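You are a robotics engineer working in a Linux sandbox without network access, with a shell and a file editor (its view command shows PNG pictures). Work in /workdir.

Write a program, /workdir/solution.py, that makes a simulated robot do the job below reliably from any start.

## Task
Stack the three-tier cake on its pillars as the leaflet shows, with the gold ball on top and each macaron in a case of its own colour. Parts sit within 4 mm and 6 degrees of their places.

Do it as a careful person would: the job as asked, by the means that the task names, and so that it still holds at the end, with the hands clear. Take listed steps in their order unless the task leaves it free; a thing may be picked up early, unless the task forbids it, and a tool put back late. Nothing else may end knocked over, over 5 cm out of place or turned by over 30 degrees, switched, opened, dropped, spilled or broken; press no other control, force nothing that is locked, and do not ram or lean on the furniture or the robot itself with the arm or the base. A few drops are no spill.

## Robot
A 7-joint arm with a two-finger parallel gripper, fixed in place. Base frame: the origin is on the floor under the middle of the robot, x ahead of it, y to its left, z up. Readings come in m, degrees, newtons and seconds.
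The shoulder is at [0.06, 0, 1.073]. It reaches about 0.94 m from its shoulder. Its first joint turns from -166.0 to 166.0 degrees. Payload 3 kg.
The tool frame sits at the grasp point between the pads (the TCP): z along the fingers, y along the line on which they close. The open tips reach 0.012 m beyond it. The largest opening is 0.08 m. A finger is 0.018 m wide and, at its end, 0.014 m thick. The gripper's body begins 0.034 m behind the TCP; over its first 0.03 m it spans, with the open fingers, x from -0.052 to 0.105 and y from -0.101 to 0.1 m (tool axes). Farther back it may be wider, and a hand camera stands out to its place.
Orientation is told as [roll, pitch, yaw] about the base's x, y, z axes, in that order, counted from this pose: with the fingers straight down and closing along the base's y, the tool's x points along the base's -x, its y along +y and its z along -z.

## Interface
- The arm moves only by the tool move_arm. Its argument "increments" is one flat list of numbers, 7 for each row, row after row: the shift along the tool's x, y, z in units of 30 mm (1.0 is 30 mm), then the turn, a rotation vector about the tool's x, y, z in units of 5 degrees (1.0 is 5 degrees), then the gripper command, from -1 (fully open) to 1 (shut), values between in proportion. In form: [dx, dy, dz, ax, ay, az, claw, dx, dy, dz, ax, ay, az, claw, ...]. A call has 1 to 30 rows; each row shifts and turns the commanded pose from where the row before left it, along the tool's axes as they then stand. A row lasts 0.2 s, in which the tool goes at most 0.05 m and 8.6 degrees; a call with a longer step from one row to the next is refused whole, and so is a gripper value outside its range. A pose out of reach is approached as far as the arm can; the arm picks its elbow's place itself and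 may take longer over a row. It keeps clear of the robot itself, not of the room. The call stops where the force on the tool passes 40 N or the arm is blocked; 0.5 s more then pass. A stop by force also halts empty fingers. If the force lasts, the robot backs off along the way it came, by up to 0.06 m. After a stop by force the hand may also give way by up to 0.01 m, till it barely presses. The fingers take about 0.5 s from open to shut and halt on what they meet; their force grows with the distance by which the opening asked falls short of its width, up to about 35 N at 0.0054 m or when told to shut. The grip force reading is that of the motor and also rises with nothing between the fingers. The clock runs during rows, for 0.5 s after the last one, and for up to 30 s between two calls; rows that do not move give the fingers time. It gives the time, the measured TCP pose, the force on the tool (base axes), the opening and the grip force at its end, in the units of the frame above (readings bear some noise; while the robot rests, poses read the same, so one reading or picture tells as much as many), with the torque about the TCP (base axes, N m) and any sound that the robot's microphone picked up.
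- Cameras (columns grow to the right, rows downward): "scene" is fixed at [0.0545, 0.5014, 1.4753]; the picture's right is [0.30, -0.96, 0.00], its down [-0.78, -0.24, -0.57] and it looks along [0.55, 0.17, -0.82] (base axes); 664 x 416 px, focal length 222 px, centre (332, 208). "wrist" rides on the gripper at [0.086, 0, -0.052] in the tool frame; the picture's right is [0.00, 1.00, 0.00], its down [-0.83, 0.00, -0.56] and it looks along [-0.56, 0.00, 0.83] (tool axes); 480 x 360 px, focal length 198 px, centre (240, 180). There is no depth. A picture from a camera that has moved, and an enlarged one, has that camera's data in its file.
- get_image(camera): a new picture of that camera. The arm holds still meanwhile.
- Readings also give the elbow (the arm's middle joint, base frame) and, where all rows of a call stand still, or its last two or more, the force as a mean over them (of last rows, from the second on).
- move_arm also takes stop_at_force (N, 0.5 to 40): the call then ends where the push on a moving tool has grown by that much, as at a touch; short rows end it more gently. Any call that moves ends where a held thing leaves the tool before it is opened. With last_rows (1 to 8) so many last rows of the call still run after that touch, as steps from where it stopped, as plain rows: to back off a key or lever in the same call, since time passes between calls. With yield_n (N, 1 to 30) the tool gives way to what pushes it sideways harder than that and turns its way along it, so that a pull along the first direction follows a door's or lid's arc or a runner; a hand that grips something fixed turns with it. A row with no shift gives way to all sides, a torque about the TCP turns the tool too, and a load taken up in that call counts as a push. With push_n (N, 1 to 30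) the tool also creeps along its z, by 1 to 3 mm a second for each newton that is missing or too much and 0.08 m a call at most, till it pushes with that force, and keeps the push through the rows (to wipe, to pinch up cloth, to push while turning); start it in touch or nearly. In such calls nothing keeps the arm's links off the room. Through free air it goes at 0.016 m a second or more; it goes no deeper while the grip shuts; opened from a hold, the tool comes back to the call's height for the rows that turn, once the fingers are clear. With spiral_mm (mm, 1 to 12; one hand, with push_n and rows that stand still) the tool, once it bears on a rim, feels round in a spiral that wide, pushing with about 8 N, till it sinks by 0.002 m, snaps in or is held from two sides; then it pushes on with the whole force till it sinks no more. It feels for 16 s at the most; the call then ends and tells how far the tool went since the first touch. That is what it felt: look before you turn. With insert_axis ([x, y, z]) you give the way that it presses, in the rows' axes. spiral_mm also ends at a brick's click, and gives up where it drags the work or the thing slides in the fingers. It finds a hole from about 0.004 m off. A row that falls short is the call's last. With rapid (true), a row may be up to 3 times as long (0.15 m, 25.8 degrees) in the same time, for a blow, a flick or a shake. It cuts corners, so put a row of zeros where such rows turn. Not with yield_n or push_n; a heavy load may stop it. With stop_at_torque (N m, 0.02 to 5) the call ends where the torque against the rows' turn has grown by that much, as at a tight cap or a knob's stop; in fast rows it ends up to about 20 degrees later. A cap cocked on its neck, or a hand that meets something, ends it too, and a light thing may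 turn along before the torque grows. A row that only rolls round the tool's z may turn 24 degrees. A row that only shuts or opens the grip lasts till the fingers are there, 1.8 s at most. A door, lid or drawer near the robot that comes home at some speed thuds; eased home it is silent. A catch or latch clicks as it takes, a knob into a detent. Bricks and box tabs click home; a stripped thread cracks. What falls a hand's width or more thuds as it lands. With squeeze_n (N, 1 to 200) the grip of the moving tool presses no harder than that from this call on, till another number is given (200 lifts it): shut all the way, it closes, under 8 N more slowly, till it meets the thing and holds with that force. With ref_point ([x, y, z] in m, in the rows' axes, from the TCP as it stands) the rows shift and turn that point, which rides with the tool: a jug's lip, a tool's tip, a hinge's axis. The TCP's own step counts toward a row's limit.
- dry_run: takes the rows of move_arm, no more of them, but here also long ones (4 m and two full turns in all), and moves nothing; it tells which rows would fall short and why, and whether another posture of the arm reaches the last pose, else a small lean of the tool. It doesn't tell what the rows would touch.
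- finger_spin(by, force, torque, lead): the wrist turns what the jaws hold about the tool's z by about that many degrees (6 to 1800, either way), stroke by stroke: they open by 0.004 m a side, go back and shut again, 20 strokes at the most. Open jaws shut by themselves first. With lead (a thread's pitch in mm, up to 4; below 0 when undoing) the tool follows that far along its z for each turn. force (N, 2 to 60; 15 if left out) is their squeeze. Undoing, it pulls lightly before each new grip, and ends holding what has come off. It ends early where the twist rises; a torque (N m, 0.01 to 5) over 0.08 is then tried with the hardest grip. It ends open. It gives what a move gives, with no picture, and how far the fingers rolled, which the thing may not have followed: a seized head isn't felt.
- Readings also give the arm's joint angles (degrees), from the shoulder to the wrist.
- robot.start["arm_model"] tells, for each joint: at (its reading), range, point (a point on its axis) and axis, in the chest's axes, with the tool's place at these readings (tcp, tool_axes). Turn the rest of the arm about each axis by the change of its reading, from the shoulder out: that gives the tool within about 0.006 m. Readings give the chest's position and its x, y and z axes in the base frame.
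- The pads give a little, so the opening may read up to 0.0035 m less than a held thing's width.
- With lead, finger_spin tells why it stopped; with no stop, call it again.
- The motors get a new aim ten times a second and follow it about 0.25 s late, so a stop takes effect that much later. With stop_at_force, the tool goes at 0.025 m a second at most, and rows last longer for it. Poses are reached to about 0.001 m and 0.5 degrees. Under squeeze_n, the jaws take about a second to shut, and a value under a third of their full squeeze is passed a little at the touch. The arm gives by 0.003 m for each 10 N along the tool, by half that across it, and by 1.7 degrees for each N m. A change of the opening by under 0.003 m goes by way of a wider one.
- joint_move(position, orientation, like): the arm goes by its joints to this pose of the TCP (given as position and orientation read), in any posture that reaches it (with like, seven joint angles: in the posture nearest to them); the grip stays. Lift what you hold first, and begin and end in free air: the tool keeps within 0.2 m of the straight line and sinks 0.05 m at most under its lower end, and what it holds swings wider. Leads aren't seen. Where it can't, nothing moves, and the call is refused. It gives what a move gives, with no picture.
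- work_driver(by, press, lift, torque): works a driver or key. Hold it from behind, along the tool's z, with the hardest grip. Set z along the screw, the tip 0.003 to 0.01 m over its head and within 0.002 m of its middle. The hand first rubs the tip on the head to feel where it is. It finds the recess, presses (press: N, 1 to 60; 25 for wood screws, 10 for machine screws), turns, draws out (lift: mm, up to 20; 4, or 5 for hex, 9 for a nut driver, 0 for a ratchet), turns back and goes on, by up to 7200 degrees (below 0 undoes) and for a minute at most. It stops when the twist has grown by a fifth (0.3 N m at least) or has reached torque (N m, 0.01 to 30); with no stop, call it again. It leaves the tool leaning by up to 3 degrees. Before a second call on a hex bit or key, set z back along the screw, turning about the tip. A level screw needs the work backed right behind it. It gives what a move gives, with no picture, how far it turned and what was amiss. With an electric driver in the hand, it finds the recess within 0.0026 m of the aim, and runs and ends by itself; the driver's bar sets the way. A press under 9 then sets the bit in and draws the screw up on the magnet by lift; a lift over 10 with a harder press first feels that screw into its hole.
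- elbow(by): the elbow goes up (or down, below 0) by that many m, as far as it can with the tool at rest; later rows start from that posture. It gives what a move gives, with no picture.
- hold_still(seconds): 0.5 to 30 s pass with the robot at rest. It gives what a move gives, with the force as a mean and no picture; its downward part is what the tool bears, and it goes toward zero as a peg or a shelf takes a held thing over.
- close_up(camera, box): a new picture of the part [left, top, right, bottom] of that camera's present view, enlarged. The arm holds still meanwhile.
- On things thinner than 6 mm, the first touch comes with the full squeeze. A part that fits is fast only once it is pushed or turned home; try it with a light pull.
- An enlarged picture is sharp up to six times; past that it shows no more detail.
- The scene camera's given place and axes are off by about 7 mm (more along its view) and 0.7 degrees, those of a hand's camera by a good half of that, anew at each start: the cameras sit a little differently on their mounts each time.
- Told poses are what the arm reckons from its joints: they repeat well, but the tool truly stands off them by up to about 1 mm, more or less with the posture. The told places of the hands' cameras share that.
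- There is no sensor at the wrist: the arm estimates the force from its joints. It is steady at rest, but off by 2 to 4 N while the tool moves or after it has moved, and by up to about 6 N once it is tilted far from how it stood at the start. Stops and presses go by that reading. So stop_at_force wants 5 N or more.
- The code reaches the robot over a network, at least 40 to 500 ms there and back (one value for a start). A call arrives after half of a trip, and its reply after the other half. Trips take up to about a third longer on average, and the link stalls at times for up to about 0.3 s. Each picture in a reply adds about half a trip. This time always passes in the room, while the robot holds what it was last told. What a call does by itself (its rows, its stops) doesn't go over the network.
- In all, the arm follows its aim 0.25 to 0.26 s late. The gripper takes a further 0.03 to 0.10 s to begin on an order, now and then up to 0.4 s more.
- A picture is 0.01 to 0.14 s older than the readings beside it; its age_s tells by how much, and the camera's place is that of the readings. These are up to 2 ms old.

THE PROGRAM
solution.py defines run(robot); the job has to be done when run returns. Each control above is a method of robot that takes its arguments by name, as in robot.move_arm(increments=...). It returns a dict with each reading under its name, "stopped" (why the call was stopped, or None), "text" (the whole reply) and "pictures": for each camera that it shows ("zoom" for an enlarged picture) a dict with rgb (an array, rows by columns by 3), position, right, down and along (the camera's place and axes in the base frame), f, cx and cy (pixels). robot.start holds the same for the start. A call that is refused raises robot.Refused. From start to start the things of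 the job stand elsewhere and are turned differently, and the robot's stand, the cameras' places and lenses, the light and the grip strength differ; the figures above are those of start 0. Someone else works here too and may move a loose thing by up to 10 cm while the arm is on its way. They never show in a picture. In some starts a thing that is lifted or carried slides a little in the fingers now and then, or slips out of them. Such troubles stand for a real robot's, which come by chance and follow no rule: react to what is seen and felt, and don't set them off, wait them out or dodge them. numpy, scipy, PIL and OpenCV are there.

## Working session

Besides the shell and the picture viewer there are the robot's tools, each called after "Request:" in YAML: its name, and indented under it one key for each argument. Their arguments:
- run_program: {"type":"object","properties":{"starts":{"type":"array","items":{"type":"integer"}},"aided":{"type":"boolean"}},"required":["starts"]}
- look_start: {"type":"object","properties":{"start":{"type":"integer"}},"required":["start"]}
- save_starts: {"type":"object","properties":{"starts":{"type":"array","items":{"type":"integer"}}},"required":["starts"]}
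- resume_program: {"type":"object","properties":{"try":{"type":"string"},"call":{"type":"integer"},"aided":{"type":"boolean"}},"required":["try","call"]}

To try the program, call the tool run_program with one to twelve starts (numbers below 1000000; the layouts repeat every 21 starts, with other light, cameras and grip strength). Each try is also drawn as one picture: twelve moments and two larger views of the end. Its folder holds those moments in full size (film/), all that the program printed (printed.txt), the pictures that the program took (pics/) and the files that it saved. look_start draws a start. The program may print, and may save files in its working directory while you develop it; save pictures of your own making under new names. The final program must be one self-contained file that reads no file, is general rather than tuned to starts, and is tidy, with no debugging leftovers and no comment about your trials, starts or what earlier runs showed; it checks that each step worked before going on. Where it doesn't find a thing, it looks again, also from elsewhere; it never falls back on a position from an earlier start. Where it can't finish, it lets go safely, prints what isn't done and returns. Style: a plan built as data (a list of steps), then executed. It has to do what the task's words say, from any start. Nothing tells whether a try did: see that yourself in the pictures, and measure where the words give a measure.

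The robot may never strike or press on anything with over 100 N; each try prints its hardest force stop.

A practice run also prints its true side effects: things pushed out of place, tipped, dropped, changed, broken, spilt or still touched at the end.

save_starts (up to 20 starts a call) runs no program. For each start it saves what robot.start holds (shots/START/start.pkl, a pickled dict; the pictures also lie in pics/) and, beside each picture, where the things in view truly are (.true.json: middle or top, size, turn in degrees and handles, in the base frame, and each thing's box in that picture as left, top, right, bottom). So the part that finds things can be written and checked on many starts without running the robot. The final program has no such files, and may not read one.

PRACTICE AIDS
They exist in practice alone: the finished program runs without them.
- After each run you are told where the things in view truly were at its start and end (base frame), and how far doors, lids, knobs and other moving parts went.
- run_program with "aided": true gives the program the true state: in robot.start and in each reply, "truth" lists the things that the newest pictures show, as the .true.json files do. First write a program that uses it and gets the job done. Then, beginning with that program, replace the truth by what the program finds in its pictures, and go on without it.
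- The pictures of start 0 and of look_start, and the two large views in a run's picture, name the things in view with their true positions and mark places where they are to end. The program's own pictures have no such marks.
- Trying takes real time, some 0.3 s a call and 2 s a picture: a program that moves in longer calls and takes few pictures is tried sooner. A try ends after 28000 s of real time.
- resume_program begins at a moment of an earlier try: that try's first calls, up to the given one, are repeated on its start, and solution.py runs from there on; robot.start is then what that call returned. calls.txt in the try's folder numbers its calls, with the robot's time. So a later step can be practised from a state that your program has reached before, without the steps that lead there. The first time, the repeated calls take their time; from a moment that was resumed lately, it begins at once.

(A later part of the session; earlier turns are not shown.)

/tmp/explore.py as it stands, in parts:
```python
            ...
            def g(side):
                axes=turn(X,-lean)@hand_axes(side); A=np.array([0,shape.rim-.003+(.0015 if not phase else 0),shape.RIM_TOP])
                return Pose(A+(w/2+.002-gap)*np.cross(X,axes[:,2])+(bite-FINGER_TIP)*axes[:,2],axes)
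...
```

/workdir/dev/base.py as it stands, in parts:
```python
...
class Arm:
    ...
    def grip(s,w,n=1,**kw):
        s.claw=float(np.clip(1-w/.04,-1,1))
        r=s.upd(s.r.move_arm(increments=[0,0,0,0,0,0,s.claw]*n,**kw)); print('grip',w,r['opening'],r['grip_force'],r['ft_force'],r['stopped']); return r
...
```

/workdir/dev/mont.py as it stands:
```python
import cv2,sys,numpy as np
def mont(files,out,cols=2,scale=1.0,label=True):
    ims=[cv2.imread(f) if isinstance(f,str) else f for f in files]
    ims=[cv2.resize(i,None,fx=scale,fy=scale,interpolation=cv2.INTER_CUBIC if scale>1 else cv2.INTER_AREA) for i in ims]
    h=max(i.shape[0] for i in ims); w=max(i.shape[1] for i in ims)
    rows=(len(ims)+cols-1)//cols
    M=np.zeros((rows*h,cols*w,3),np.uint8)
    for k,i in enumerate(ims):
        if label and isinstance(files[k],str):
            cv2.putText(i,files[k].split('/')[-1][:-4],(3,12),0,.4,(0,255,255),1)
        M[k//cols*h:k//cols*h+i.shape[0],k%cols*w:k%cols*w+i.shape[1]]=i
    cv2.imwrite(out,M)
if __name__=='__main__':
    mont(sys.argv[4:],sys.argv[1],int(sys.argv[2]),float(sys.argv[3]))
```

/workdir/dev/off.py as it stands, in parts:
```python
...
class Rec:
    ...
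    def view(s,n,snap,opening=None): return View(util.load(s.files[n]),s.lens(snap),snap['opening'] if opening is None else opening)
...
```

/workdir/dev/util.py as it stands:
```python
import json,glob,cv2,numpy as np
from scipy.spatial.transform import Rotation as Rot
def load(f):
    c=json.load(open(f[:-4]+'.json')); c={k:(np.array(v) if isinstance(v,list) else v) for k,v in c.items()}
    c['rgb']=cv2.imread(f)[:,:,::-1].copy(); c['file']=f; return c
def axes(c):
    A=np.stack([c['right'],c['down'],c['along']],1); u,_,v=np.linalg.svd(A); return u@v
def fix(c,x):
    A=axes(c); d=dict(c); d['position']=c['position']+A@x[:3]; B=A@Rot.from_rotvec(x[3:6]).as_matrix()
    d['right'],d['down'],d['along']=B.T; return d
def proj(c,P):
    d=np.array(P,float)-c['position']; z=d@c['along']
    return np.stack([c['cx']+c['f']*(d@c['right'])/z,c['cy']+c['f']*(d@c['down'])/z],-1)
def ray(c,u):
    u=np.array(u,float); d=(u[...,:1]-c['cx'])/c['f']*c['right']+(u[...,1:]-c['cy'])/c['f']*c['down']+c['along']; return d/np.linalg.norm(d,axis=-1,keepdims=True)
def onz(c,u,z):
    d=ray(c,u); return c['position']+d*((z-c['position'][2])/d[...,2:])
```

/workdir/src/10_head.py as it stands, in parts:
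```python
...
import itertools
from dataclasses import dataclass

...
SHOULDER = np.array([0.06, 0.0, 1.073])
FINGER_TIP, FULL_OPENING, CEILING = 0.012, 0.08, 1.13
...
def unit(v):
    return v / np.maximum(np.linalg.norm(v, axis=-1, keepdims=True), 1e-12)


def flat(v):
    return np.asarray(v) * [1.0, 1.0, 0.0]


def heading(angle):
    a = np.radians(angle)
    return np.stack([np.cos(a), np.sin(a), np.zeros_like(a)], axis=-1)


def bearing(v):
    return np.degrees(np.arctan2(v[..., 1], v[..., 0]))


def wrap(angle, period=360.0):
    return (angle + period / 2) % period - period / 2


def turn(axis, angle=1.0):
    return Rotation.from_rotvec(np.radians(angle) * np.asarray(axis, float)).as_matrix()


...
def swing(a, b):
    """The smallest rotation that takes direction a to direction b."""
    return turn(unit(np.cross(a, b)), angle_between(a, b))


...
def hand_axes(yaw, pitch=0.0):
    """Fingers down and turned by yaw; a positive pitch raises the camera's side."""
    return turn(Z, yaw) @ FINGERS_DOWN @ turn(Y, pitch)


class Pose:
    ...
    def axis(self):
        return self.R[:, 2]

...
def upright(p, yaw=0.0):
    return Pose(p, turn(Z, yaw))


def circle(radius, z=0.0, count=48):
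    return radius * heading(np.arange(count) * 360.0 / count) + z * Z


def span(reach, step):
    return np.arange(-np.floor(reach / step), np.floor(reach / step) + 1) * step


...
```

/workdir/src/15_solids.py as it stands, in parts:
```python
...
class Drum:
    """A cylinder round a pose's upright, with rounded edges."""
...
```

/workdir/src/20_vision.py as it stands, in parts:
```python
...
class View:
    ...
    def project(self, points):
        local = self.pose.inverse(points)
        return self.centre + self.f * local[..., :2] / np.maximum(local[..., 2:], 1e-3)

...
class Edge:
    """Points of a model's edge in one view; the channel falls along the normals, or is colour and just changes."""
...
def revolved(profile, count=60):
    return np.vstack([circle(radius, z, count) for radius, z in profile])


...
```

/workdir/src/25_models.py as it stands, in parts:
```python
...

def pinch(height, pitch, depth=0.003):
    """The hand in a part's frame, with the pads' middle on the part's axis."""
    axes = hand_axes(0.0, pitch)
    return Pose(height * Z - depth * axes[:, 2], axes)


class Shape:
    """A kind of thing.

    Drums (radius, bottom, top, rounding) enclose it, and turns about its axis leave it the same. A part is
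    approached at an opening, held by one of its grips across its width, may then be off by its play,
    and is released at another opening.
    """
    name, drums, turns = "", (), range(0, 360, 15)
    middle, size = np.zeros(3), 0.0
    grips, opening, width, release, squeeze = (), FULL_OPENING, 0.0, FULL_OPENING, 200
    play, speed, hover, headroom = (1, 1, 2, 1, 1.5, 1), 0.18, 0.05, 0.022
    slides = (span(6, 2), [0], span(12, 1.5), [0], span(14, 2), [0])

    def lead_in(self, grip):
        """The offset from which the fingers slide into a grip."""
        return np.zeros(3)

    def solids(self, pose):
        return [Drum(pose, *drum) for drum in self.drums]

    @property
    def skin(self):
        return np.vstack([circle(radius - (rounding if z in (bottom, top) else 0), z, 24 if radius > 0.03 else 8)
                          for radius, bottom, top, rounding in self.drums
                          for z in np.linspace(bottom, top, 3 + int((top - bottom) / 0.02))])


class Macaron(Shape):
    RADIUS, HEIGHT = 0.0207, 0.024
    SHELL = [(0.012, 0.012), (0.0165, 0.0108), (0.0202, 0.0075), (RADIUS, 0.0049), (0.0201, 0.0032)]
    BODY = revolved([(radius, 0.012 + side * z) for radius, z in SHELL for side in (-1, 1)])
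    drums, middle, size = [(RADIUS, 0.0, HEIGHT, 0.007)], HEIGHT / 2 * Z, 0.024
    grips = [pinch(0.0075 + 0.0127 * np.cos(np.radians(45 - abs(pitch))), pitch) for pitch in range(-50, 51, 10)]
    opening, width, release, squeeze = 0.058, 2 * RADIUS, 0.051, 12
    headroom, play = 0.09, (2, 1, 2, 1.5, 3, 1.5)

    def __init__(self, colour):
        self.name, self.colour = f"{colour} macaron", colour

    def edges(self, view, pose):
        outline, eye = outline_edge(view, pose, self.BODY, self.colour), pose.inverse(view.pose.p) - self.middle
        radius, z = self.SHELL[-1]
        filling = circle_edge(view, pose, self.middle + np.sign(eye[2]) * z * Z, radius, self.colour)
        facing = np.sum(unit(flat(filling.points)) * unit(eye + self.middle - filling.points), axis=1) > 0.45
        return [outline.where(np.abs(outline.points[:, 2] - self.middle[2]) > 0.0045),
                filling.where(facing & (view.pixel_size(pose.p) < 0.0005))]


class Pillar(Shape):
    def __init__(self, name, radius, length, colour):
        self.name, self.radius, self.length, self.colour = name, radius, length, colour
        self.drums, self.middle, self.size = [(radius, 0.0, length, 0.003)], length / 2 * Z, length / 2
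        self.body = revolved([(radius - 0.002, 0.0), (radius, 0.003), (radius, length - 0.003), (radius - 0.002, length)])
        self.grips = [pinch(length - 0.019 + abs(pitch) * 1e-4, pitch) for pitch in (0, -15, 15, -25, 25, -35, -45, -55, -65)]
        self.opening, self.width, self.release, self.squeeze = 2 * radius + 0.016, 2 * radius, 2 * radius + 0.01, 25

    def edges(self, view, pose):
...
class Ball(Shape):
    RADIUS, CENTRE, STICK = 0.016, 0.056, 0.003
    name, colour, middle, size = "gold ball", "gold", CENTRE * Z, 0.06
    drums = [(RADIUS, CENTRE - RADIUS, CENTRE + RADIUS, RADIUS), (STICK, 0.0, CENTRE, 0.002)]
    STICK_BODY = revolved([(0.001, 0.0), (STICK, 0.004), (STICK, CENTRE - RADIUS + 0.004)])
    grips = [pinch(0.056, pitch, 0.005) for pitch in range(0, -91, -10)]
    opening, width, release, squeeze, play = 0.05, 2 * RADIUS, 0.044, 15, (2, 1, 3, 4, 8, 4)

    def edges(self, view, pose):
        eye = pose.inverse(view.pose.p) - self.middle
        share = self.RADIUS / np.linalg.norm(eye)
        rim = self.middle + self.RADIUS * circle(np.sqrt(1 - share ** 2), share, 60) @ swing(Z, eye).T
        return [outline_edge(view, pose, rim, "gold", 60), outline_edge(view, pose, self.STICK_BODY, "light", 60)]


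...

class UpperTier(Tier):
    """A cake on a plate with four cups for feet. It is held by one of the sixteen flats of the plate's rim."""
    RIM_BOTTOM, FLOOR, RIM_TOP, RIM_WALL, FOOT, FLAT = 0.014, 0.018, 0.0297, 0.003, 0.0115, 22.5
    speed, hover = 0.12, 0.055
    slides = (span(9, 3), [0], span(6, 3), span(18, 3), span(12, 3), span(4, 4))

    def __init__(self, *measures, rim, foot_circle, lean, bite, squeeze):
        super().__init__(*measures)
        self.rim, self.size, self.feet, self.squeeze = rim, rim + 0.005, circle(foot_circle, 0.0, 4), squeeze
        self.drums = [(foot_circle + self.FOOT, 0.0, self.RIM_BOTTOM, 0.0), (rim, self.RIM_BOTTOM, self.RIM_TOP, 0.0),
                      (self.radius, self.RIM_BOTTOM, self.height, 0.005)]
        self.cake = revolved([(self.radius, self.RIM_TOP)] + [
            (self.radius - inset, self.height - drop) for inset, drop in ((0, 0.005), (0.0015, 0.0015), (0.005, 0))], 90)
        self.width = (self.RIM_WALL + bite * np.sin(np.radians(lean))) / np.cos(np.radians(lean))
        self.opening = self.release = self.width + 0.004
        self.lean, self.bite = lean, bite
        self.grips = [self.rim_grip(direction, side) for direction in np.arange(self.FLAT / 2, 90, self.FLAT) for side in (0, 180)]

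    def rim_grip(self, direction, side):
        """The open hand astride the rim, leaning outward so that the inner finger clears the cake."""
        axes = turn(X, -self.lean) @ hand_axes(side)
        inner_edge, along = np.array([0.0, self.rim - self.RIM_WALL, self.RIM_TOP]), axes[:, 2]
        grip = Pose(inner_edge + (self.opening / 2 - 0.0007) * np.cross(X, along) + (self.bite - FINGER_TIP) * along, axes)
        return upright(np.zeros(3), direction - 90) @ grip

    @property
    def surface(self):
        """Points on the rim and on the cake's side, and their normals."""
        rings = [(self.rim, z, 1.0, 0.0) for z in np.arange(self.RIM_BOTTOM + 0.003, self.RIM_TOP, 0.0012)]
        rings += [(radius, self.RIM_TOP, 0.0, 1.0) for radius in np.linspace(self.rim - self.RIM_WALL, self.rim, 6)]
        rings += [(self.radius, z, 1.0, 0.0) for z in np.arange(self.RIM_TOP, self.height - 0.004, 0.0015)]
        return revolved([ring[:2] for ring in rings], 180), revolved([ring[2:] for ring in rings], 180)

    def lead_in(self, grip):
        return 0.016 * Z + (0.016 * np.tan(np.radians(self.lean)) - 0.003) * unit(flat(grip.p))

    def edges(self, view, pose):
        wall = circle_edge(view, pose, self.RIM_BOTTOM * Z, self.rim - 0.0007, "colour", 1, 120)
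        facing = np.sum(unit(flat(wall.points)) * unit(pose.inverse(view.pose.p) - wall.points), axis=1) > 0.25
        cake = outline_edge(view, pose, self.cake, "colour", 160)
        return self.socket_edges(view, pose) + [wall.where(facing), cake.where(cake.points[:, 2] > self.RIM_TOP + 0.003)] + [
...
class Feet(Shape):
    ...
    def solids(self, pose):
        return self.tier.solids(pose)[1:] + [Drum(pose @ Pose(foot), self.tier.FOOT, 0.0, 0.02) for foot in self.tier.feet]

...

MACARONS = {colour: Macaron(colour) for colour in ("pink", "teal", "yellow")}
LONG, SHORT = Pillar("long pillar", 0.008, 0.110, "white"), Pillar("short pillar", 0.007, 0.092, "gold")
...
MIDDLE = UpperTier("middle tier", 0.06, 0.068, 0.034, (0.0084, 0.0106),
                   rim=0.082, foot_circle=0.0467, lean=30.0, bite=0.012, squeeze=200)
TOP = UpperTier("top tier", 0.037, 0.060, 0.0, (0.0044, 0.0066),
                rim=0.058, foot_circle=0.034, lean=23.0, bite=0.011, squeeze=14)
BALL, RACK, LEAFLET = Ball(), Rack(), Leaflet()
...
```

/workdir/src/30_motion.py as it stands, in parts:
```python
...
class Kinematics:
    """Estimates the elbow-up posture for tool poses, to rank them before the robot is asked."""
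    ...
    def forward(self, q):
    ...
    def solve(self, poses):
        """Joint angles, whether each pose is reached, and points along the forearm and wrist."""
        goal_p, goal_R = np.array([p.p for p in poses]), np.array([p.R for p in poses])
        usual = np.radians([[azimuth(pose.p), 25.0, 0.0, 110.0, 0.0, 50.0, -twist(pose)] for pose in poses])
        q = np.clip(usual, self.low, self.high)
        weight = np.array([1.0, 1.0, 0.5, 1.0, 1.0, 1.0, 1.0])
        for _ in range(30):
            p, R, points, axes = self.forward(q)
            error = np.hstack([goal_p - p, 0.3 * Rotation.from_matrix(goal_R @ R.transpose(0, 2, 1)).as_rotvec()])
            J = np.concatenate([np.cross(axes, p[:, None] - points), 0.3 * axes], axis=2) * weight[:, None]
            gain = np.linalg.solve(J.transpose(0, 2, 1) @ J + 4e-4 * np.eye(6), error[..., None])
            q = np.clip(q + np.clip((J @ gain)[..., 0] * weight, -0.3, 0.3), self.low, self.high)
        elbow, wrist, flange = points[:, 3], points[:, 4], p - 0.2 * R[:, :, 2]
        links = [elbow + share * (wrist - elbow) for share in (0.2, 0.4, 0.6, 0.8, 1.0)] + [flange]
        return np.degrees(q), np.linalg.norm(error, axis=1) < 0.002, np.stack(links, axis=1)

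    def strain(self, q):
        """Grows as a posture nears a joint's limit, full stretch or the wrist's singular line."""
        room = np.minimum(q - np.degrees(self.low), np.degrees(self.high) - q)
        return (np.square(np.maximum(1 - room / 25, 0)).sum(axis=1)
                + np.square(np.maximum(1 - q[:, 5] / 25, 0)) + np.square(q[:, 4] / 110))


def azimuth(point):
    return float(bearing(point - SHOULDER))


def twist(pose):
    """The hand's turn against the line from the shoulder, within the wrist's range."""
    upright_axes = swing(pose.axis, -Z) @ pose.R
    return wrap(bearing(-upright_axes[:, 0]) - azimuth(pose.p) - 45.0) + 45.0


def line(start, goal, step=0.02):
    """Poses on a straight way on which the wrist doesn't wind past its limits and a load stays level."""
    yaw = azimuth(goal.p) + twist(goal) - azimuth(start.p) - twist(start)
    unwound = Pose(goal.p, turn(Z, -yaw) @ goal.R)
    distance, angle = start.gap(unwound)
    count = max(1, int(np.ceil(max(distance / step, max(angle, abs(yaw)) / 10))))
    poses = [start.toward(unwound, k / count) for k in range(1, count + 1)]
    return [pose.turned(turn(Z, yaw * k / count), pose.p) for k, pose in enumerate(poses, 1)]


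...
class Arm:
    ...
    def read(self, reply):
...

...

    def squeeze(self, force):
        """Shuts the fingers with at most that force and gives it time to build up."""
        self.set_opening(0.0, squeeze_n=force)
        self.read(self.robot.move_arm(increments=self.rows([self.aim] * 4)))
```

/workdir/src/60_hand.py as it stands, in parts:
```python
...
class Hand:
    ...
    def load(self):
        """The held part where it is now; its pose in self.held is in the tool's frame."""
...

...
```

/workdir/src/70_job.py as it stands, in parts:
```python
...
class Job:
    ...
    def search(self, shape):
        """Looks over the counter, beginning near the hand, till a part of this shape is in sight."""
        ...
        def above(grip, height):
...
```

```bash
cd /workdir
grep -n -i "slip\|left the tool\|thud" runs/01[1-5]_start*/log.txt | cut -c1-200 | head -30; echo; grep -n -B6 -A12 "left the tool" runs/015_start3/log.txt | cut -c1-200 | head -60; echo; grep -h "measure_held" runs/01[25]_start*/log.txt | grep -v "open [0-9]\.\|open 10" | sed 's/.*open/open/' | awk '{print}' | python3 -c "
import sys,re
for l in sys.stdin:
    m=re.match(r'open ([\d.]+) g([\d.]+) in hand \[(.*?)\] axis \[(.*?)\] err \[(.*?)\] tilt ([\d.]+)/(\d+)',l)
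    if m and (int(m[7])>3 or max(abs(float(x)) for x in m[5].split())>2.5) and not 29<float(m[1])<32: print(l.strip()[:150])
" | head -30
```

```text
runs/012_start0/log.txt:111:[356 p100]    stopped: stopped in row 8: the held thing left the tool; the commanded pose is now the measured one [-0.7, 0.2, 0.3]
runs/012_start0/log.txt:112:[356 p100] TROUBLE Slipped it slipped from the fingers
runs/012_start0/log.txt:119:[378 p106]    stopped: stopped in row 3: the held thing left the tool; the commanded pose is now the measured one [2.0, 1.1, 1.5]
runs/012_start0/log.txt:120:[378 p106] travel TROUBLE Slipped it slipped from the fingers
runs/012_start0/log.txt:121:[378 p106] TROUBLE Slipped it slipped from the fingers
runs/012_start1/log.txt:108:[328 p90]    stopped: stopped in row 8: the held thing left the tool; the commanded pose is now the measured one [-0.4, -0.1, -0.8]
runs/012_start1/log.txt:109:[328 p90] TROUBLE Slipped it slipped from the fingers
runs/012_start1/log.txt:114:[347 p95]    stopped: stopped in row 8: the held thing left the tool; the commanded pose is now the measured one [-0.4, -0.1, -1.1]
runs/012_start1/log.txt:115:[347 p95] TROUBLE Slipped it slipped from the fingers
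runs/012_start4/log.txt:117:[344 p93]    stopped: stopped in row 8: the held thing left the tool; the commanded pose is now the measured one [0.8, 0.4, 1.2]
runs/012_start4/log.txt:118:[344 p93] TROUBLE Slipped it slipped from the fingers
runs/012_start4/log.txt:124:[363 p98]    stopped: stopped in row 8: the held thing left the tool; the commanded pose is now the measured one [1.0, -0.3, 3.2]
runs/012_start4/log.txt:125:[363 p98] TROUBLE Slipped it slipped from the fingers
runs/012_start5/log.txt:111:[345 p97]    stopped: stopped in row 8: the held thing left the tool; the commanded pose is now the measured one [-1.2, -0.5, -0.3]
runs/012_start5/log.txt:112:[345 p97] TROUBLE Slipped it slipped from the fingers
runs/012_start5/log.txt:117:[364 p102]    stopped: stopped in row 8: the held thing left the tool; the commanded pose is now the measured one [-0.8, 0.5, 1.2]
runs/012_start5/log.txt:118:[364 p102] TROUBLE Slipped it slipped from the fingers
runs/012_start5/log.txt:123:[383 p107]    stopped: stopped in row 8: the held thing left the tool; the commanded pose is now the measured one [-0.6, -1.1, 0.3]
runs/012_start5/log.txt:124:[383 p107] TROUBLE Slipped it slipped from the fingers
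runs/012_start6/log.txt:108:[344 p98]    stopped: stopped in row 7: the held thing left the tool; the commanded pose is now the measured one [1.4, 0.8, -3.1]
runs/012_start6/log.txt:109:[344 p98] TROUBLE Slipped it slipped from the fingers
runs/012_start6/log.txt:114:[363 p103]    stopped: stopped in row 8: the held thing left the tool; the commanded pose is now the measured one [1.4, -1.2, -1.1]
runs/012_start6/log.txt:115:[363 p103] TROUBLE Slipped it slipped from the fingers
runs/012_start6/log.txt:120:[382 p108]    stopped: stopped in row 8: the held thing left the tool; the commanded pose is now the measured one [0.7, -0.7, -2.1]
runs/012_start6/log.txt:121:[382 p108] TROUBLE Slipped it slipped from the fingers
runs/012_start7/log.txt:108:[328 p89]    stopped: stopped in row 3: the held thing left the tool; the commanded pose is now the measured one [-2.5, -1.1, 0.5]
runs/012_start7/log.txt:109:[328 p89] travel TROUBLE Slipped it slipped from the fingers
runs/012_start7/log.txt:110:[328 p89] TROUBLE Slipped it slipped from the fingers
runs/012_start7/log.txt:116:[350 p95]    stopped: stopped in row 3: the held thing left the tool; the commanded pose is now the measured one [-1.4, -1.6, -0.1]
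runs/012_start7/log.txt:117:[350 p95] travel TROUBLE Slipped it slipped from the fingers

61-[192 p53] check 0.74 off seat [ 0.7 -0.6  0.4] err [-0.2 -0.3  0. ] tilt 0.1/0 (0.3)
62-[192 p53] == pink macaron into case 5
63-[196 p55] remeasure pink macaron True [1.0, 1.0] err [ 331.6 -457.6  -10.5] tilt 1.2/0 (0.1)
64-[196 p55] choose_grips 6 [863.9 -11.  763.3] r 0.80 twist 136 lean 19 (0.3)
65-[200 p56] remeasure pink macaron True [1.0, 1.0] err [ 331.5 -457.4  -11.1] tilt 0.7/0 (0.1)
66-[207 p57] measure_held [1.0, 1.0] open 40.3 g11.4 in hand [-2.8 -0.4 10.8] axis [21.2  0. ] err [ 331.2 -456.7   32.3] tilt 0.5/0 (0.1)
67:[209 p57]    stopped: stopped in row 21: the held thing left the tool; the commanded pose is now the measured one [-1.0, -0.1, 2.1]
68:[209 p57] travel TROUBLE Trouble the arm was stopped: stopped in row 21: the held thing left the tool; the commanded pose is now the measured one
69:[209 p57] TROUBLE Trouble the arm was stopped: stopped in row 21: the held thing left the tool; the commanded pose is now the measured one
70-[209 p57] == pink macaron into case 5
71-[211 p57] travel TROUBLE Slipped it slipped from the fingers
72-[211 p57] TROUBLE Slipped it slipped from the fingers
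73-[214 p57] == pink macaron into case 5
74-[214 p57] locate TROUBLE NoWay there is no clear way to the next pose
75-[214 p57] TROUBLE NoWay there is no clear way to the next pose
76-[217 p57] == teal macaron into case 6
77-[221 p59] remeasure teal macaron True [1.0, 1.0] err [0.8 1.5 1.3] tilt 1.2/0 (0.1)
78-[221 p59] choose_grips 6 [660.   -1.5 768.1] r 0.60 twist -90 lean 20 (0.4)
79-[225 p60] remeasure teal macaron True [1.0, 1.0] err [0.9 1.4 1.1] tilt 1.3/0 (0.1)
80-[232 p61] measure_held [1.0, 1.0] open 40.3 g11.1 in hand [-2.9  0.7 10.5] axis [20.9  0.3] err [ 0.4  1.6 -0.5] tilt 1.0/0 (0.1)
81-[235 p62] measure_held [0.94, 0.94] open 40.3 g11.5 in hand [-3.8  0.7 10.1] axis [21.7  0.7] err [ 0.2  0.8 -1. ] tilt 0.5/1 (0.1)

open 40.2 g10.1 in hand [ 0.7  0.7 10. ] axis [-10.6  -0.2] err [ 276.8 -490.1   33.2] tilt 0.5/0 (0.1)
open 40.2 g9.6 in hand [ 0.1  0.2 10. ] axis [-10.1  -0.2] err [ -59.6 -225.9   96.3] tilt 0.4/0 (0.1)
open 39.7 g12.7 in hand [-2.5  1.   9. ] axis [22.9  0.3] err [-32.3 -84.7  44. ] tilt 4.9/0 (0.1)
open 39.7 g12.3 in hand [-3.6  0.7 10. ] axis [25.5  0.3] err [-85.4 344.5 102.1] tilt 2.9/0 (0.1)
open 39.7 g12.6 in hand [-2.1  0.7  8.4] axis [21.7 -1.1] err [-0.7  0.4  1.3] tilt 11.0/12 (0.1)
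open 13.0 g21.2 in hand [-1.  60.2 61.2] axis [ 0.  49.5] err [0.4 0.9 1.1] tilt 19.4/19 dyaw -2.2 (1.4)
open 39.7 g11.6 in hand [-2.4 -0.3  9.8] axis [32.3  0.2] err [ 1.7  1.1 -0.4] tilt 20.7/20 (0.1)
open 40.3 g11.4 in hand [-2.8 -0.4 10.8] axis [21.2  0. ] err [ 331.2 -456.7   32.3] tilt 0.5/0 (0.1)
open 13.3 g26.0 in hand [-1.3 -0.9 30.1] axis [-0.6  0.4] err [-0.1  2.8 -1.8] tilt 0.5/1 (0.1)
open 40.3 g10.7 in hand [-2.7 -0.3  9.9] axis [21.1 -0.3] err [-0.3 -0.3  2. ] tilt 11.3/12 (0.1)
open 40.0 g11.1 in hand [-2.7 -0.3 10.8] axis [22.   0.4] err [-167.9 -167.8   45.4] tilt 1.0/0 (0.1)
open 40.0 g11.0 in hand [-3.  -0.2 10.9] axis [22.8 -0.1] err [-384.7  387.8  109.7] tilt 1.2/0 (0.1)
open 40.5 g10.0 in hand [-4.2  0.4  9.5] axis [34. -1.] err [0.1 0.7 2.7] tilt 1.6/0 (0.1)
open 13.0 g21.0 in hand [  0.3 -59.7  59.8] axis [ -0.8 -49.5] err [-2.7 -0.7  1.1] tilt 19.7/19 dyaw -0.9 (1.2)
open 42.6 g9.5 in hand [-4.   0.2 10.6] axis [20.2 -0.2] err [-0.3  0.9  0.6] tilt 10.6/18 (0.1)
open 42.6 g8.9 in hand [-5.8  0.6 15. ] axis [32.  -0.5] err [-1.1  0.5 -4.1] tilt 11.8/21 (0.1)
open 40.0 g9.9 in hand [-3.5  0.3 13.6] axis [24.1  0.2] err [ 0.7 -0.2  0.3] tilt 4.1/4 (0.1)
open 40.0 g9.5 in hand [0.5 0.8 8.8] axis [-10.9   0.3] err [ 259.  -395.2   37.2] tilt 16.3/0 (0.1)
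open 40.0 g9.7 in hand [ 0.1 -0.3  9. ] axis [-10.6  -0. ] err [ -58.  -226.6   96.6] tilt 0.7/0 (0.1)
```

```bash
cd /workdir && cat > /tmp/a.py <<'E'
import re,glob,numpy as np
for f in sorted(glob.glob('runs/01[25]_start*/log.txt')):
    out=[];prev=None;n=0
    for l in open(f):
        if '==' in l: step=l.split('== ')[1][:14]; prev=None; n+=1
        m=re.search(r'measure_held \[(.*?)\] open ([\d.]+) g([\d.]+) in hand \[(.*?)\] axis \[(.*?)\]',l)
        if m:
            v=np.array([float(x) for x in (m[4]+' '+m[5]).split()])
            if prev is not None and 'ball' not in step and (np.abs(v-prev)[:3].max()>1.6 or np.abs(v-prev)[3:].max()>3): out.append(f'{step}{np.round(v-prev).astype(int)}')
            prev=v
    print(f[5:15],n,' '.join(out))
E
python3 /tmp/a.py | cut -c1-330; grep -h "slip\|slid\|moved\|someone" runs/015_start*/printed.txt | head
```

```text
012_start0 13 
012_start1 13 
012_start2 14 
012_start3 13 
012_start4 13 
012_start5 13 
012_start6 13 
012_start7 13 
012_start8 13 
012_start9 13 
015_start0 19 
015_start1 14 teal macaron i[-2 -1  4  1  1] yellow macaron[ 0 -1  2  1  0]
015_start3 23 
015_start5 13 
015_start7 13 pink macaron i[0 0 3 1 0] pink macaron i[-2 -1  0  2 -1] teal macaron i[-2  0  0  1  0]
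015_start8 20 yellow macaron[-2  0  1  1  0] teal macaron i[-2  0  4 12  0] middle tier on[ 1 -1  3  0  2]
middle tier onto the long pillars: it slipped from the fingers
pink macaron into case 5: it slipped from the fingers
middle tier onto the long pillars: it slipped from the fingers
middle tier onto the long pillars: it slipped from the fingers
middle tier onto the long pillars: it slipped from the fingers
middle tier onto the long pillars: it slipped from the fingers
```

```bash
cd /workdir && cp -r src /tmp/src_ctx4 && grep -h "let_go" runs/015_start[038]/log.txt | cut -c1-100 | awk '{print $4,$5,$6,$7}' | awk '{print $3,$4}' | sort | uniq -c; grep -A9 "== middle\|== top" runs/015_start0/log.txt | cut -c1-220; python3 - <<'E'
import re
p='/workdir/src/25_models.py'; s=open(p).read()
a=s.index('def pinch('); b=s.index('    def solids(self, pose):\n        return [Drum(pose, *drum)')
s=s[:a]+'''@dataclass(frozen=True, eq=False)
class Grip:
    """A way to hold a part across a width, with the hand's pose and the offset it comes from in the part's frame.

    The fingers come at one opening and let go at another. A lean marks a grip on a plate's rim from above.
    """
    pose: Pose
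    width: float
    opening: float
    release: float
    squeeze: float
    lead_in: tuple = (0.0, 0.0, 0.0)
    lean: float = 0.0

    def turned(self, yaw):
        return replace(self, pose=upright(np.zeros(3), yaw) @ self.pose, lead_in=turn(Z, yaw) @ self.lead_in)


def pinch(height, pitch, depth=0.003):
    """The hand in a part's frame, with the pads' middle on the part's axis."""
    axes = hand_axes(0.0, pitch)
    return Pose(height * Z - depth * axes[:, 2], axes)


class Shape:
    """A kind of thing.

    Drums (radius, bottom, top, rounding) enclose it, and turns about its axis leave it the same. A part is
    seated in one of its grips; its spare grips only serve to move it on the counter, where it lies as in its
    resting pose. In the hand it may be off by its play, or have slid.
    """
    name, drums, turns = "", (), range(0, 360, 15)
    middle, size, resting = np.zeros(3), 0.0, Pose()
    grips, spare_grips = (), ()
    play, speed, hover, headroom = (1, 1, 2, 1, 1.5, 1), 0.18, 0.05, 0.022
    slides = (span(6, 2), [0], span(12, 1.5), [0], span(14, 2), [0])

'''+s[b:]
s=s.replace('''    grips = [pinch(0.0075 + 0.0127 * np.cos(np.radians(45 - abs(pitch))), pitch) for pitch in range(-50, 51, 10)]
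    opening, width, release, squeeze = 0.058, 2 * RADIUS, 0.051, 12
    headroom, play = 0.09, (2, 1, 2, 1.5, 3, 1.5)

    def __init__(self, colour):
        self.name, self.colour = f"{colour} macaron", colour
''','''    headroom, play = 0.09, (2, 1, 2, 1.5, 3, 1.5)

    def __init__(self, colour):
        self.name, self.colour = f"{colour} macaron", colour
        self.grips = self.spare_grips = [
            Grip(pinch(0.0075 + 0.0127 * np.cos(np.radians(45 - abs(pitch))), pitch), 2 * self.RADIUS, 0.058, 0.051, 12)
            for pitch in range(-50, 51, 10)]
''')
s=s.replace('''        self.grips = [pinch(length - 0.019 + abs(pitch) * 1e-4, pitch) for pitch in (0, -15, 15, -25, 25, -35, -45, -55, -65)]
        self.opening, self.width, self.release, self.squeeze = 2 * radius + 0.016, 2 * radius, 2 * radius + 0.01, 25
''','''        self.grips = [Grip(pinch(length - 0.019 + abs(pitch) * 1e-4, pitch), 2 * radius, 2 * radius + 0.016, 2 * radius + 0.01, 25)
                      for pitch in (0, -15, 15, -25, 25, -35, -45, -55, -65)]
''')
s=s.replace('''    grips = [pinch(0.056, pitch, 0.005) for pitch in range(0, -91, -10)]
    opening, width, release, squeeze, play = 0.05, 2 * RADIUS, 0.044, 15, (2, 1, 3, 4, 8, 4)
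''','''    play, resting = (2, 1, 3, 3, 3, 3), Pose(RADIUS * Z, turn(Y, 76.0)) @ Pose(-CENTRE * Z)

    def __init__(self):
        """The hand camera can tell how the stick slants only in a grip that is nearly in line with it."""
        self.grips, self.spare_grips = ([Grip(pinch(self.CENTRE, pitch, 0.005), 2 * self.RADIUS, 0.05, 0.044, 20) for pitch in pitches]
                                        for pitches in (range(0, -36, -5), range(-105, 106, 15)))
''')
a=s.index('class UpperTier'); b=s.index('    @property\n    def surface')
s=s[:a]+'''class UpperTier(Tier):
    """A cake on a plate that has a rim of sixteen flats, and four cups for feet."""
    RIM_BOTTOM, RIM_TOP, RIM_WALL, FOOT, FLAT = 0.014, 0.0297, 0.003, 0.0115, 22.5
    speed, hover = 0.12, 0.055
    slides = (span(9, 3), [0], span(6, 3), span(18, 3), span(12, 3), span(4, 4))

    def __init__(self, *measures, rim, foot_circle, lean, bite, heavy):
        """A heavy tier sags in a grip on its rim; it is carried with a finger under its plate."""
        super().__init__(*measures)
        self.rim, self.size, self.feet, self.heavy = rim, rim + 0.005, circle(foot_circle, 0.0, 4), heavy
        self.drums = [(foot_circle + self.FOOT, 0.0, self.RIM_BOTTOM, 0.0), (rim, self.RIM_BOTTOM, self.RIM_TOP, 0.0),
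                      (self.radius, self.RIM_BOTTOM, self.height, 0.005)]
        self.cake = revolved([(self.radius, self.RIM_TOP)] + [
            (self.radius - inset, self.height - drop) for inset, drop in ((0, 0.005), (0.0015, 0.0015), (0.005, 0))], 90)
        self.spare_grips = [self.rim_grip(lean, bite, side).turned(direction - 90)
                            for direction in np.arange(self.FLAT / 2, 90, self.FLAT) for side in (0, 180)]
        self.grips = [self.level_grip(side).turned(direction - 90)
                      for direction in (15, 45, 75) for side in (0, 180)] if heavy else self.spare_grips

    def rim_grip(self, lean, bite, side):
        """The hand astride the rim, leaning outward so that the inner finger clears the cake."""
        axes, slope = turn(X, -lean) @ hand_axes(side), np.radians(lean)
        width, along = (self.RIM_WALL + bite * np.sin(slope)) / np.cos(slope), axes[:, 2]
        inner_edge = np.array([0.0, self.rim - self.RIM_WALL, self.RIM_TOP])
        pose = Pose(inner_edge + (width / 2 + 0.0013) * np.cross(X, along) + (bite - FINGER_TIP) * along, axes)
        return Grip(pose, width, width + 0.004, width + 0.004, 14, (0.0, 0.016 * np.tan(slope) - 0.003, 0.016), lean)

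    def level_grip(self, side):
        """The hand level, one finger under the plate and one on its rim."""
        pose = Pose([0.0, self.radius + 0.0035 + FINGER_TIP, (self.RIM_BOTTOM + self.RIM_TOP) / 2], turn(X, -90) @ hand_axes(side))
        return Grip(pose, self.RIM_TOP - self.RIM_BOTTOM, 0.025, 0.023, 200, (0.0, 0.03, 0.0))

'''+s[b:]
s=s.replace('''    def lead_in(self, grip):
        return 0.016 * Z + (0.016 * np.tan(np.radians(self.lean)) - 0.003) * unit(flat(grip.p))

''','')
s=s.replace('lean=30.0, bite=0.012, squeeze=200)','lean=30.0, bite=0.012, heavy=True)').replace('lean=23.0, bite=0.011, squeeze=14)','lean=23.0, bite=0.011, heavy=False)')
s=s.replace('''MACARONS = {''','''class Brink(Shape):
    """A stretch of the counter's edge: x runs along it and y inward."""

    def __init__(self, first, last):
        self.points = np.outer(np.linspace(first, last, 160), X)

    def edges(self, view, pose):
        along = unit(view.project(pose(self.points + 1e-3 * X)) - view.project(pose(self.points)))
        return [Edge(view, self.points, along[:, ::-1] * [-1, 1], "light")]


MACARONS = {''')
open(p,'w').write(s)
p='/workdir/src/10_head.py'; s=open(p).read()
s=s.replace('from dataclasses import dataclass','from dataclasses import dataclass, replace')
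open(p,'w').write(s)

p='/workdir/src/30_motion.py'; s=open(p).read()
s=s.replace('''        usual = np.radians([[azimuth(pose.p), 25.0, 0.0, 110.0, 0.0, 50.0, -twist(pose)] for pose in poses])
        q = np.clip(usual, self.low, self.high)
''','''        q = np.clip(np.radians(rough_postures(poses)), self.low, self.high)
''').replace('for _ in range(30):\n            p, R, points','for _ in range(16):\n            p, R, points')
a=s.index('def twist(pose)'); b=s.index('    unwound = Pose')
s=s[:a]+'''def angles_round(axis, a, b):
    """The turns about axes from directions a to directions b, which are square to them."""
    return np.degrees(np.arctan2(np.sum(axis * np.cross(a, b), axis=-1), np.sum(a * b, axis=-1)))


def rough_postures(poses):
    """Joint angles for tool poses, worked out for an elbow that points straight up."""
    upper_arm, forearm, wrist_offset, hand_length = 0.3266, 0.3928, 0.088, 0.21
    p, R = np.array([pose.p for pose in poses]), np.array([pose.R for pose in poses])
    fingers = R[:, :, 2]
    flange = p - hand_length * fingers - SHOULDER
    along = unit(unit(flat(flange)) - Z)
    for _ in range(3):
        wrist = flange - wrist_offset * np.cross(fingers, unit(np.cross(along, fingers)))
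        reach, out = np.clip(np.linalg.norm(wrist, axis=1), 0.15, 0.71), unit(flat(wrist))
        fall = np.degrees(np.arccos(unit(wrist)[:, 2]))
        at_shoulder, at_wrist = (np.degrees(np.arccos((reach ** 2 + a ** 2 - b ** 2) / (2 * reach * a)))
                                 for a, b in ((upper_arm, forearm), (forearm, upper_arm)))
        lift, slope = fall - at_shoulder - 14.6, fall + at_wrist + 12.1
        along = np.sin(np.radians(slope))[:, None] * out + np.cos(np.radians(slope))[:, None] * Z
    hinge = unit(np.cross(along, fingers))
    return np.column_stack([bearing(out), lift, 0 * lift, slope - lift, angles_round(along, np.cross(Z, out), hinge),
                            angles_round(hinge, along, fingers), wrap(angles_round(fingers, hinge, R[:, :, 1]) + 45.0) - 45.0])


def winding(pose):
    """The hand's yaw, counted on past a half turn as the wrist's range has it."""
    q = rough_postures([pose])[0]
    by_joints = q[0] - q[4] - q[6]
    return by_joints + wrap(bearing(-swing(pose.axis, -Z) @ pose.R[:, 0]) - by_joints)


def line(start, goal, step=0.02):
    """Poses on a straight way on which the wrist doesn't wind past its limits and a load stays level."""
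    yaw = winding(goal) - winding(start)
'''+s[b:]
s=s.replace("\n\n\n    def squeeze","\n\n    def squeeze")
open(p,'w').write(s)
E
cat > /tmp/a.py <<'E'
exec(open('/workdir/dev/off.py').read())
st=pickle.load(open('shots/0/start.pkl','rb')); K=Kinematics(st)
np.set_printoptions(precision=0,suppress=True)
rng=np.random.default_rng(0)
Q=np.array([60,30,0,115,0,65,-45])+rng.uniform(-1,1,size=(8,7))*[60,30,0,35,110,45,150]
p,R,_,_=K.forward(np.radians(Q)); P=[Pose(a,b) for a,b in zip(p,R)]
for a,b,c in zip(Q,rough_postures(P),K.solve(P)[0]): print(a,b-a,c-a)
def level(p,direction,side):
    z=-heading(direction); y=side*Z
    return Pose(p,np.column_stack([np.cross(y,z),y,z]))
for su,sv in ((-.08,-.55),(.02,-.55),(.12,-.55),(.12,-.5),(.22,-.5),(.17,-.55),(-.08,-.5)):
    cake=flat(SHOULDER)-turn(Z,-45)@[su,sv,0]+.74*Z
    print('stand',su,sv)
    for side in (1,-1):
        out=[]
        for u in (-.42,-.32,-.22):
            c=cake+turn(Z,-45)@[u,-.153,0]
            P=[level(c+.0755*heading(d-45)+.022*Z,d-45,side) for d in (250,270,290)]
            q,ok,links=K.solve(P); s=K.strain(q)
            out.append(f'{u}:'+'/'.join(f'{x:.1f}' if o else '--' for x,o in zip(s,ok)))
        qp=q[1]
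        for d in (150,210,270,330):
            P=[level(cake+.0755*heading(d-45)+z*Z,d-45,side) for z in (.128,.17)]
            q,ok,links=K.solve(P); s=K.strain(q)
            out.append(f'P{d}:'+(f'{s.max():.1f}' if ok.all() else '--'))
            if d==210: q2=q[0]
        print('  ',side,' '.join(out),qp,q2)
E
python3 /tmp/a.py | cut -c1-420
```

```text
     14 0.764] t0
      1 0.764] t1
      1 0.765] t5
     12 0.807] t0
      3 0.88] t0
     12 0.912] t0
      3 0.972] t0
      1 1.011] t73
      1 1.012] t73
      3 1.01] t69
      1 1.01] t70
[364 p95] == middle tier onto the long pillars
[368 p97] remeasure middle tier True [0.88, 0.88] err [-0.2  0.3 -0.2] tilt 0.0/0 dyaw -0.0 (0.3)
[368 p97] choose_grips 6 [212.1 728.6 766.2] r 0.74 twist 7 lean 30 (0.1)
[372 p98] remeasure middle tier True [0.87, 0.86] err [-0.3  0.3 -0. ] tilt 0.1/0 dyaw -0.1 (0.5)
[377 p99] reach_for 0.8 F [0.1 3.7 1.1] (0.7)
[384 p100] measure_held [0.8, 0.78] open 9.0 g35.5 in hand [-1.  75.5 32.8] axis [-0.6 27.3] err [0.8 0.4 0. ] tilt 2.7/3 dyaw -0.8 (1.5)
[387 p101] measure_held [0.78, 0.69] open 9.0 g35.5 in hand [-1.8 76.2 33.3] axis [-0.4 26.6] err [-1.4 -0.5 -0.9] tilt 0.8/0 dyaw 0.9 (1.1)
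[388 p102] track 0.79 moved [ 0.2  0.1 -0.7] -0.2 (0.2)
[391 p102] lower True off [-0.9 -0.6 -1.7] F [-0.6  2.1 -5.5] hand [393.8 483.1 875.6] r 0.59 twist 69 lean 27 (0.0)
[399 p102] let_go [0.325, 0.438, 0.88] t0 (0.0)
--
[535 p136] == top tier onto the short pillars
[539 p138] remeasure top tier True [0.95, 0.95] err [ 0.3  0.6 -0.3] tilt 0.3/0 dyaw 1.0 (0.2)
[545 p140] find_feet [0.98, 0.96] err [ 0.3  0.6 -0.3] tilt 0.3/0 dyaw 0.2 (1.6)
[545 p140] choose_grips 6 [ -4.5 612.1 768.4] r 0.62 twist 117 lean 23 (0.1)
[549 p141] remeasure top tier True [0.91, 0.92] err [ 0.4  0.6 -0.5] tilt 0.2/0 dyaw 0.2 (0.3)
[554 p142] reach_for 0.71 F [1.8 0.2 2.9] (0.5)
[561 p143] measure_held [0.71, 0.48] open 5.9 g13.1 in hand [-0.7 55.3 18.6] axis [-3.3 13.7] err [ 0.9 -1.2 -3.3] tilt 9.6/9 dyaw -0.3 (1.6)
[564 p144] measure_held [0.48, 0.6] open 5.9 g13.2 in hand [-0.8 54.8 17.5] axis [-2.6 14.2] err [ 0.  -0.3 -2.5] tilt 0.7/3 dyaw 0.1 (1.3)
[565 p145] track 0.87 moved [ 0.2  0.  -0.1] -0.0 (0.2)
[568 p145] lower True off [-0.6  0.2 -1.4] F [1.6 2.  1.7] hand [293.2 486.3 974.1] r 0.54 twist 150 lean 14 (0.0)
[ 76.  16.   0.  81.  69. 102. -13.] [-0.  0.  0. -1.  0.  0.  1.] [-0. -0.  0.  0. -0. -0.  0.]
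[  88.   33.    0.  137. -109.   97. -185.] [ 0. -0.  0.  0.  0.  0.  0.] [ 0.  0. -0. -0.  0. -0.  0.]
[  88.   11.    0.  118.  -44.   58. -187.] [ 0. -0.  0. -0.  0.  0. -0.] [ 0. -0. -0.  0.  0. -0. -0.]
[ 15.  40.   0. 123. -26. 110.  99.] [ 0.  0.  0. -1.  0.  0. -0.] [ 0. -0. -0.  0.  0. -0. -0.]
[ 82.  39.   0. 107. -80.  85. -37.] [ 0. -0.  0.  0.  0.  0.  0.] [ 0. -0. -0.  0.  0. -0. -0.]
[ 37.  29.   0. 145. -31.  71. -98.] [ 0. -0.  0. -0.  0.  0. -0.] [ 0. -0. -0.  0.  0. -0. -0.]
[  71.   20.    0.  142.  -60.   76. -170.] [ 0. -0.  0. -0.  0.  0. -0.] [ 0. -0. -0.  0.  0. -0. -0.]
[ 100.   47.    0.  141.  -97.   50. -150.] [ 0. -1.  0.  1. -0.  0.  1.] [ 0.  0. -0. -0.  0. -0.  0.]
stand -0.08 -0.55
   1 -0.42:0.6/1.0/1.6 -0.32:0.7/1.1/2.3 -0.22:0.8/1.5/3.8 P150:0.3 P210:0.8 P270:-- P330:0.6 [ 102.   47.   -0.  157. -121.  103.  -69.] [  67.   31.   -0.  133.  -98.   88. -105.]
   -1 -0.42:0.6/1.0/1.7 -0.32:0.7/1.4/2.7 -0.22:1.1/2.3/3.8 P150:0.3 P210:0.8 P270:-- P330:-- [ 102.   47.   -0.  157. -121.  103.  110.] [ 67.  31.  -0. 133. -98.  88.  75.]
stand 0.02 -0.55
   1 -0.42:0.6/0.9/1.4 -0.32:0.6/1.0/1.6 -0.22:0.7/1.1/2.3 P150:-- P210:0.6 P270:-- P330:0.7 [ 111.   44.   -0.  148. -114.   95.  -79.] [  78.   35.   -0.  125.  -87.   91. -110.]
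   -1 -0.42:0.6/0.9/1.4 -0.32:0.6/1.0/1.7 -0.22:0.7/1.4/2.7 P150:-- P210:0.6 P270:-- P330:1.6 [ 111.   44.   -0.  148. -114.   95.  101.] [ 78.  35.  -0. 125. -87.  91.  70.]
stand 0.12 -0.55
   1 -0.42:0.6/0.9/1.3 -0.32:0.6/0.9/1.4 -0.22:0.6/1.0/1.6 P150:-- P210:0.5 P270:3.3 P330:0.9 [ 117.   46.   -0.  135. -108.   90.  -89.] [  88.   41.   -0.  113.  -79.   95. -115.]
   -1 -0.42:0.6/0.9/1.3 -0.32:0.6/0.9/1.4 -0.22:0.6/1.0/1.7 P150:-- P210:0.5 P270:3.3 P330:1.5 [ 117.   46.   -0.  135. -108.   90.   91.] [ 88.  41.  -0. 113. -79.  95.  65.]
stand 0.12 -0.5
   1 -0.42:0.5/0.8/1.2 -0.32:0.5/0.8/1.3 -0.22:0.5/0.8/1.4 P150:-- P210:0.5 P270:3.3 P330:0.9 [ 124.   45.   -0.  137. -101.   90.  -88.] [  92.   38.   -0.  120.  -75.   96. -112.]
   -1 -0.42:0.5/0.8/1.2 -0.32:0.5/0.8/1.3 -0.22:0.5/0.9/1.6 P150:-- P210:0.5 P270:3.3 P330:1.3 [ 124.   45.   -0.  137. -101.   90.   92.] [ 92.  37.  -0. 120. -75.  96.  68.]
stand 0.22 -0.5
   1 -0.42:--/0.7/1.2 -0.32:0.5/0.8/1.2 -0.22:0.5/0.8/1.3 P150:-- P210:0.4 P270:1.8 P330:1.2 [127.  49.  -0. 122. -98.  89. -98.] [  99.   46.   -0.  104.  -69.  102. -118.]
   -1 -0.42:--/0.7/1.2 -0.32:0.5/0.8/1.2 -0.22:0.5/0.8/1.3 P150:-- P210:0.4 P270:1.8 P330:1.5 [127.  49.  -0. 122. -98.  89.  82.] [ 99.  46.  -0. 104. -69. 102.  62.]
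stand 0.17 -0.55
   1 -0.42:0.7/0.8/1.3 -0.32:0.6/0.9/1.4 -0.22:0.6/0.9/1.5 P150:-- P210:0.5 P270:2.4 P330:1.0 [ 118.   47.   -0.  128. -107.   89.  -94.] [  92.   45.   -0.  106.  -75.   98. -118.]
   -1 -0.42:0.7/0.8/1.3 -0.32:0.6/0.9/1.4 -0.22:0.6/0.9/1.5 P150:-- P210:0.5 P270:2.4 P330:1.6 [ 118.   47.   -0.  128. -107.   89.   86.] [ 92.  45.  -0. 106. -75.  98.  62.]
stand -0.08 -0.5
   1 -0.42:0.5/0.8/1.4 -0.32:0.6/0.9/1.8 -0.22:0.7/1.3/3.8 P150:0.2 P210:0.8 P270:-- P330:0.5 [ 115.   49.   -0.  159. -108.   99.  -64.] [  70.   28.   -0.  141.  -95.   89. -101.]
   -1 -0.42:0.5/0.9/1.6 -0.32:0.6/1.3/2.7 -0.22:1.1/--/4.3 P150:0.2 P210:0.8 P270:-- P330:1.5 [ 113.   48.    1.  159. -109.  100.  113.] [ 70.  28.  -0. 141. -95.  89.  79.]
```

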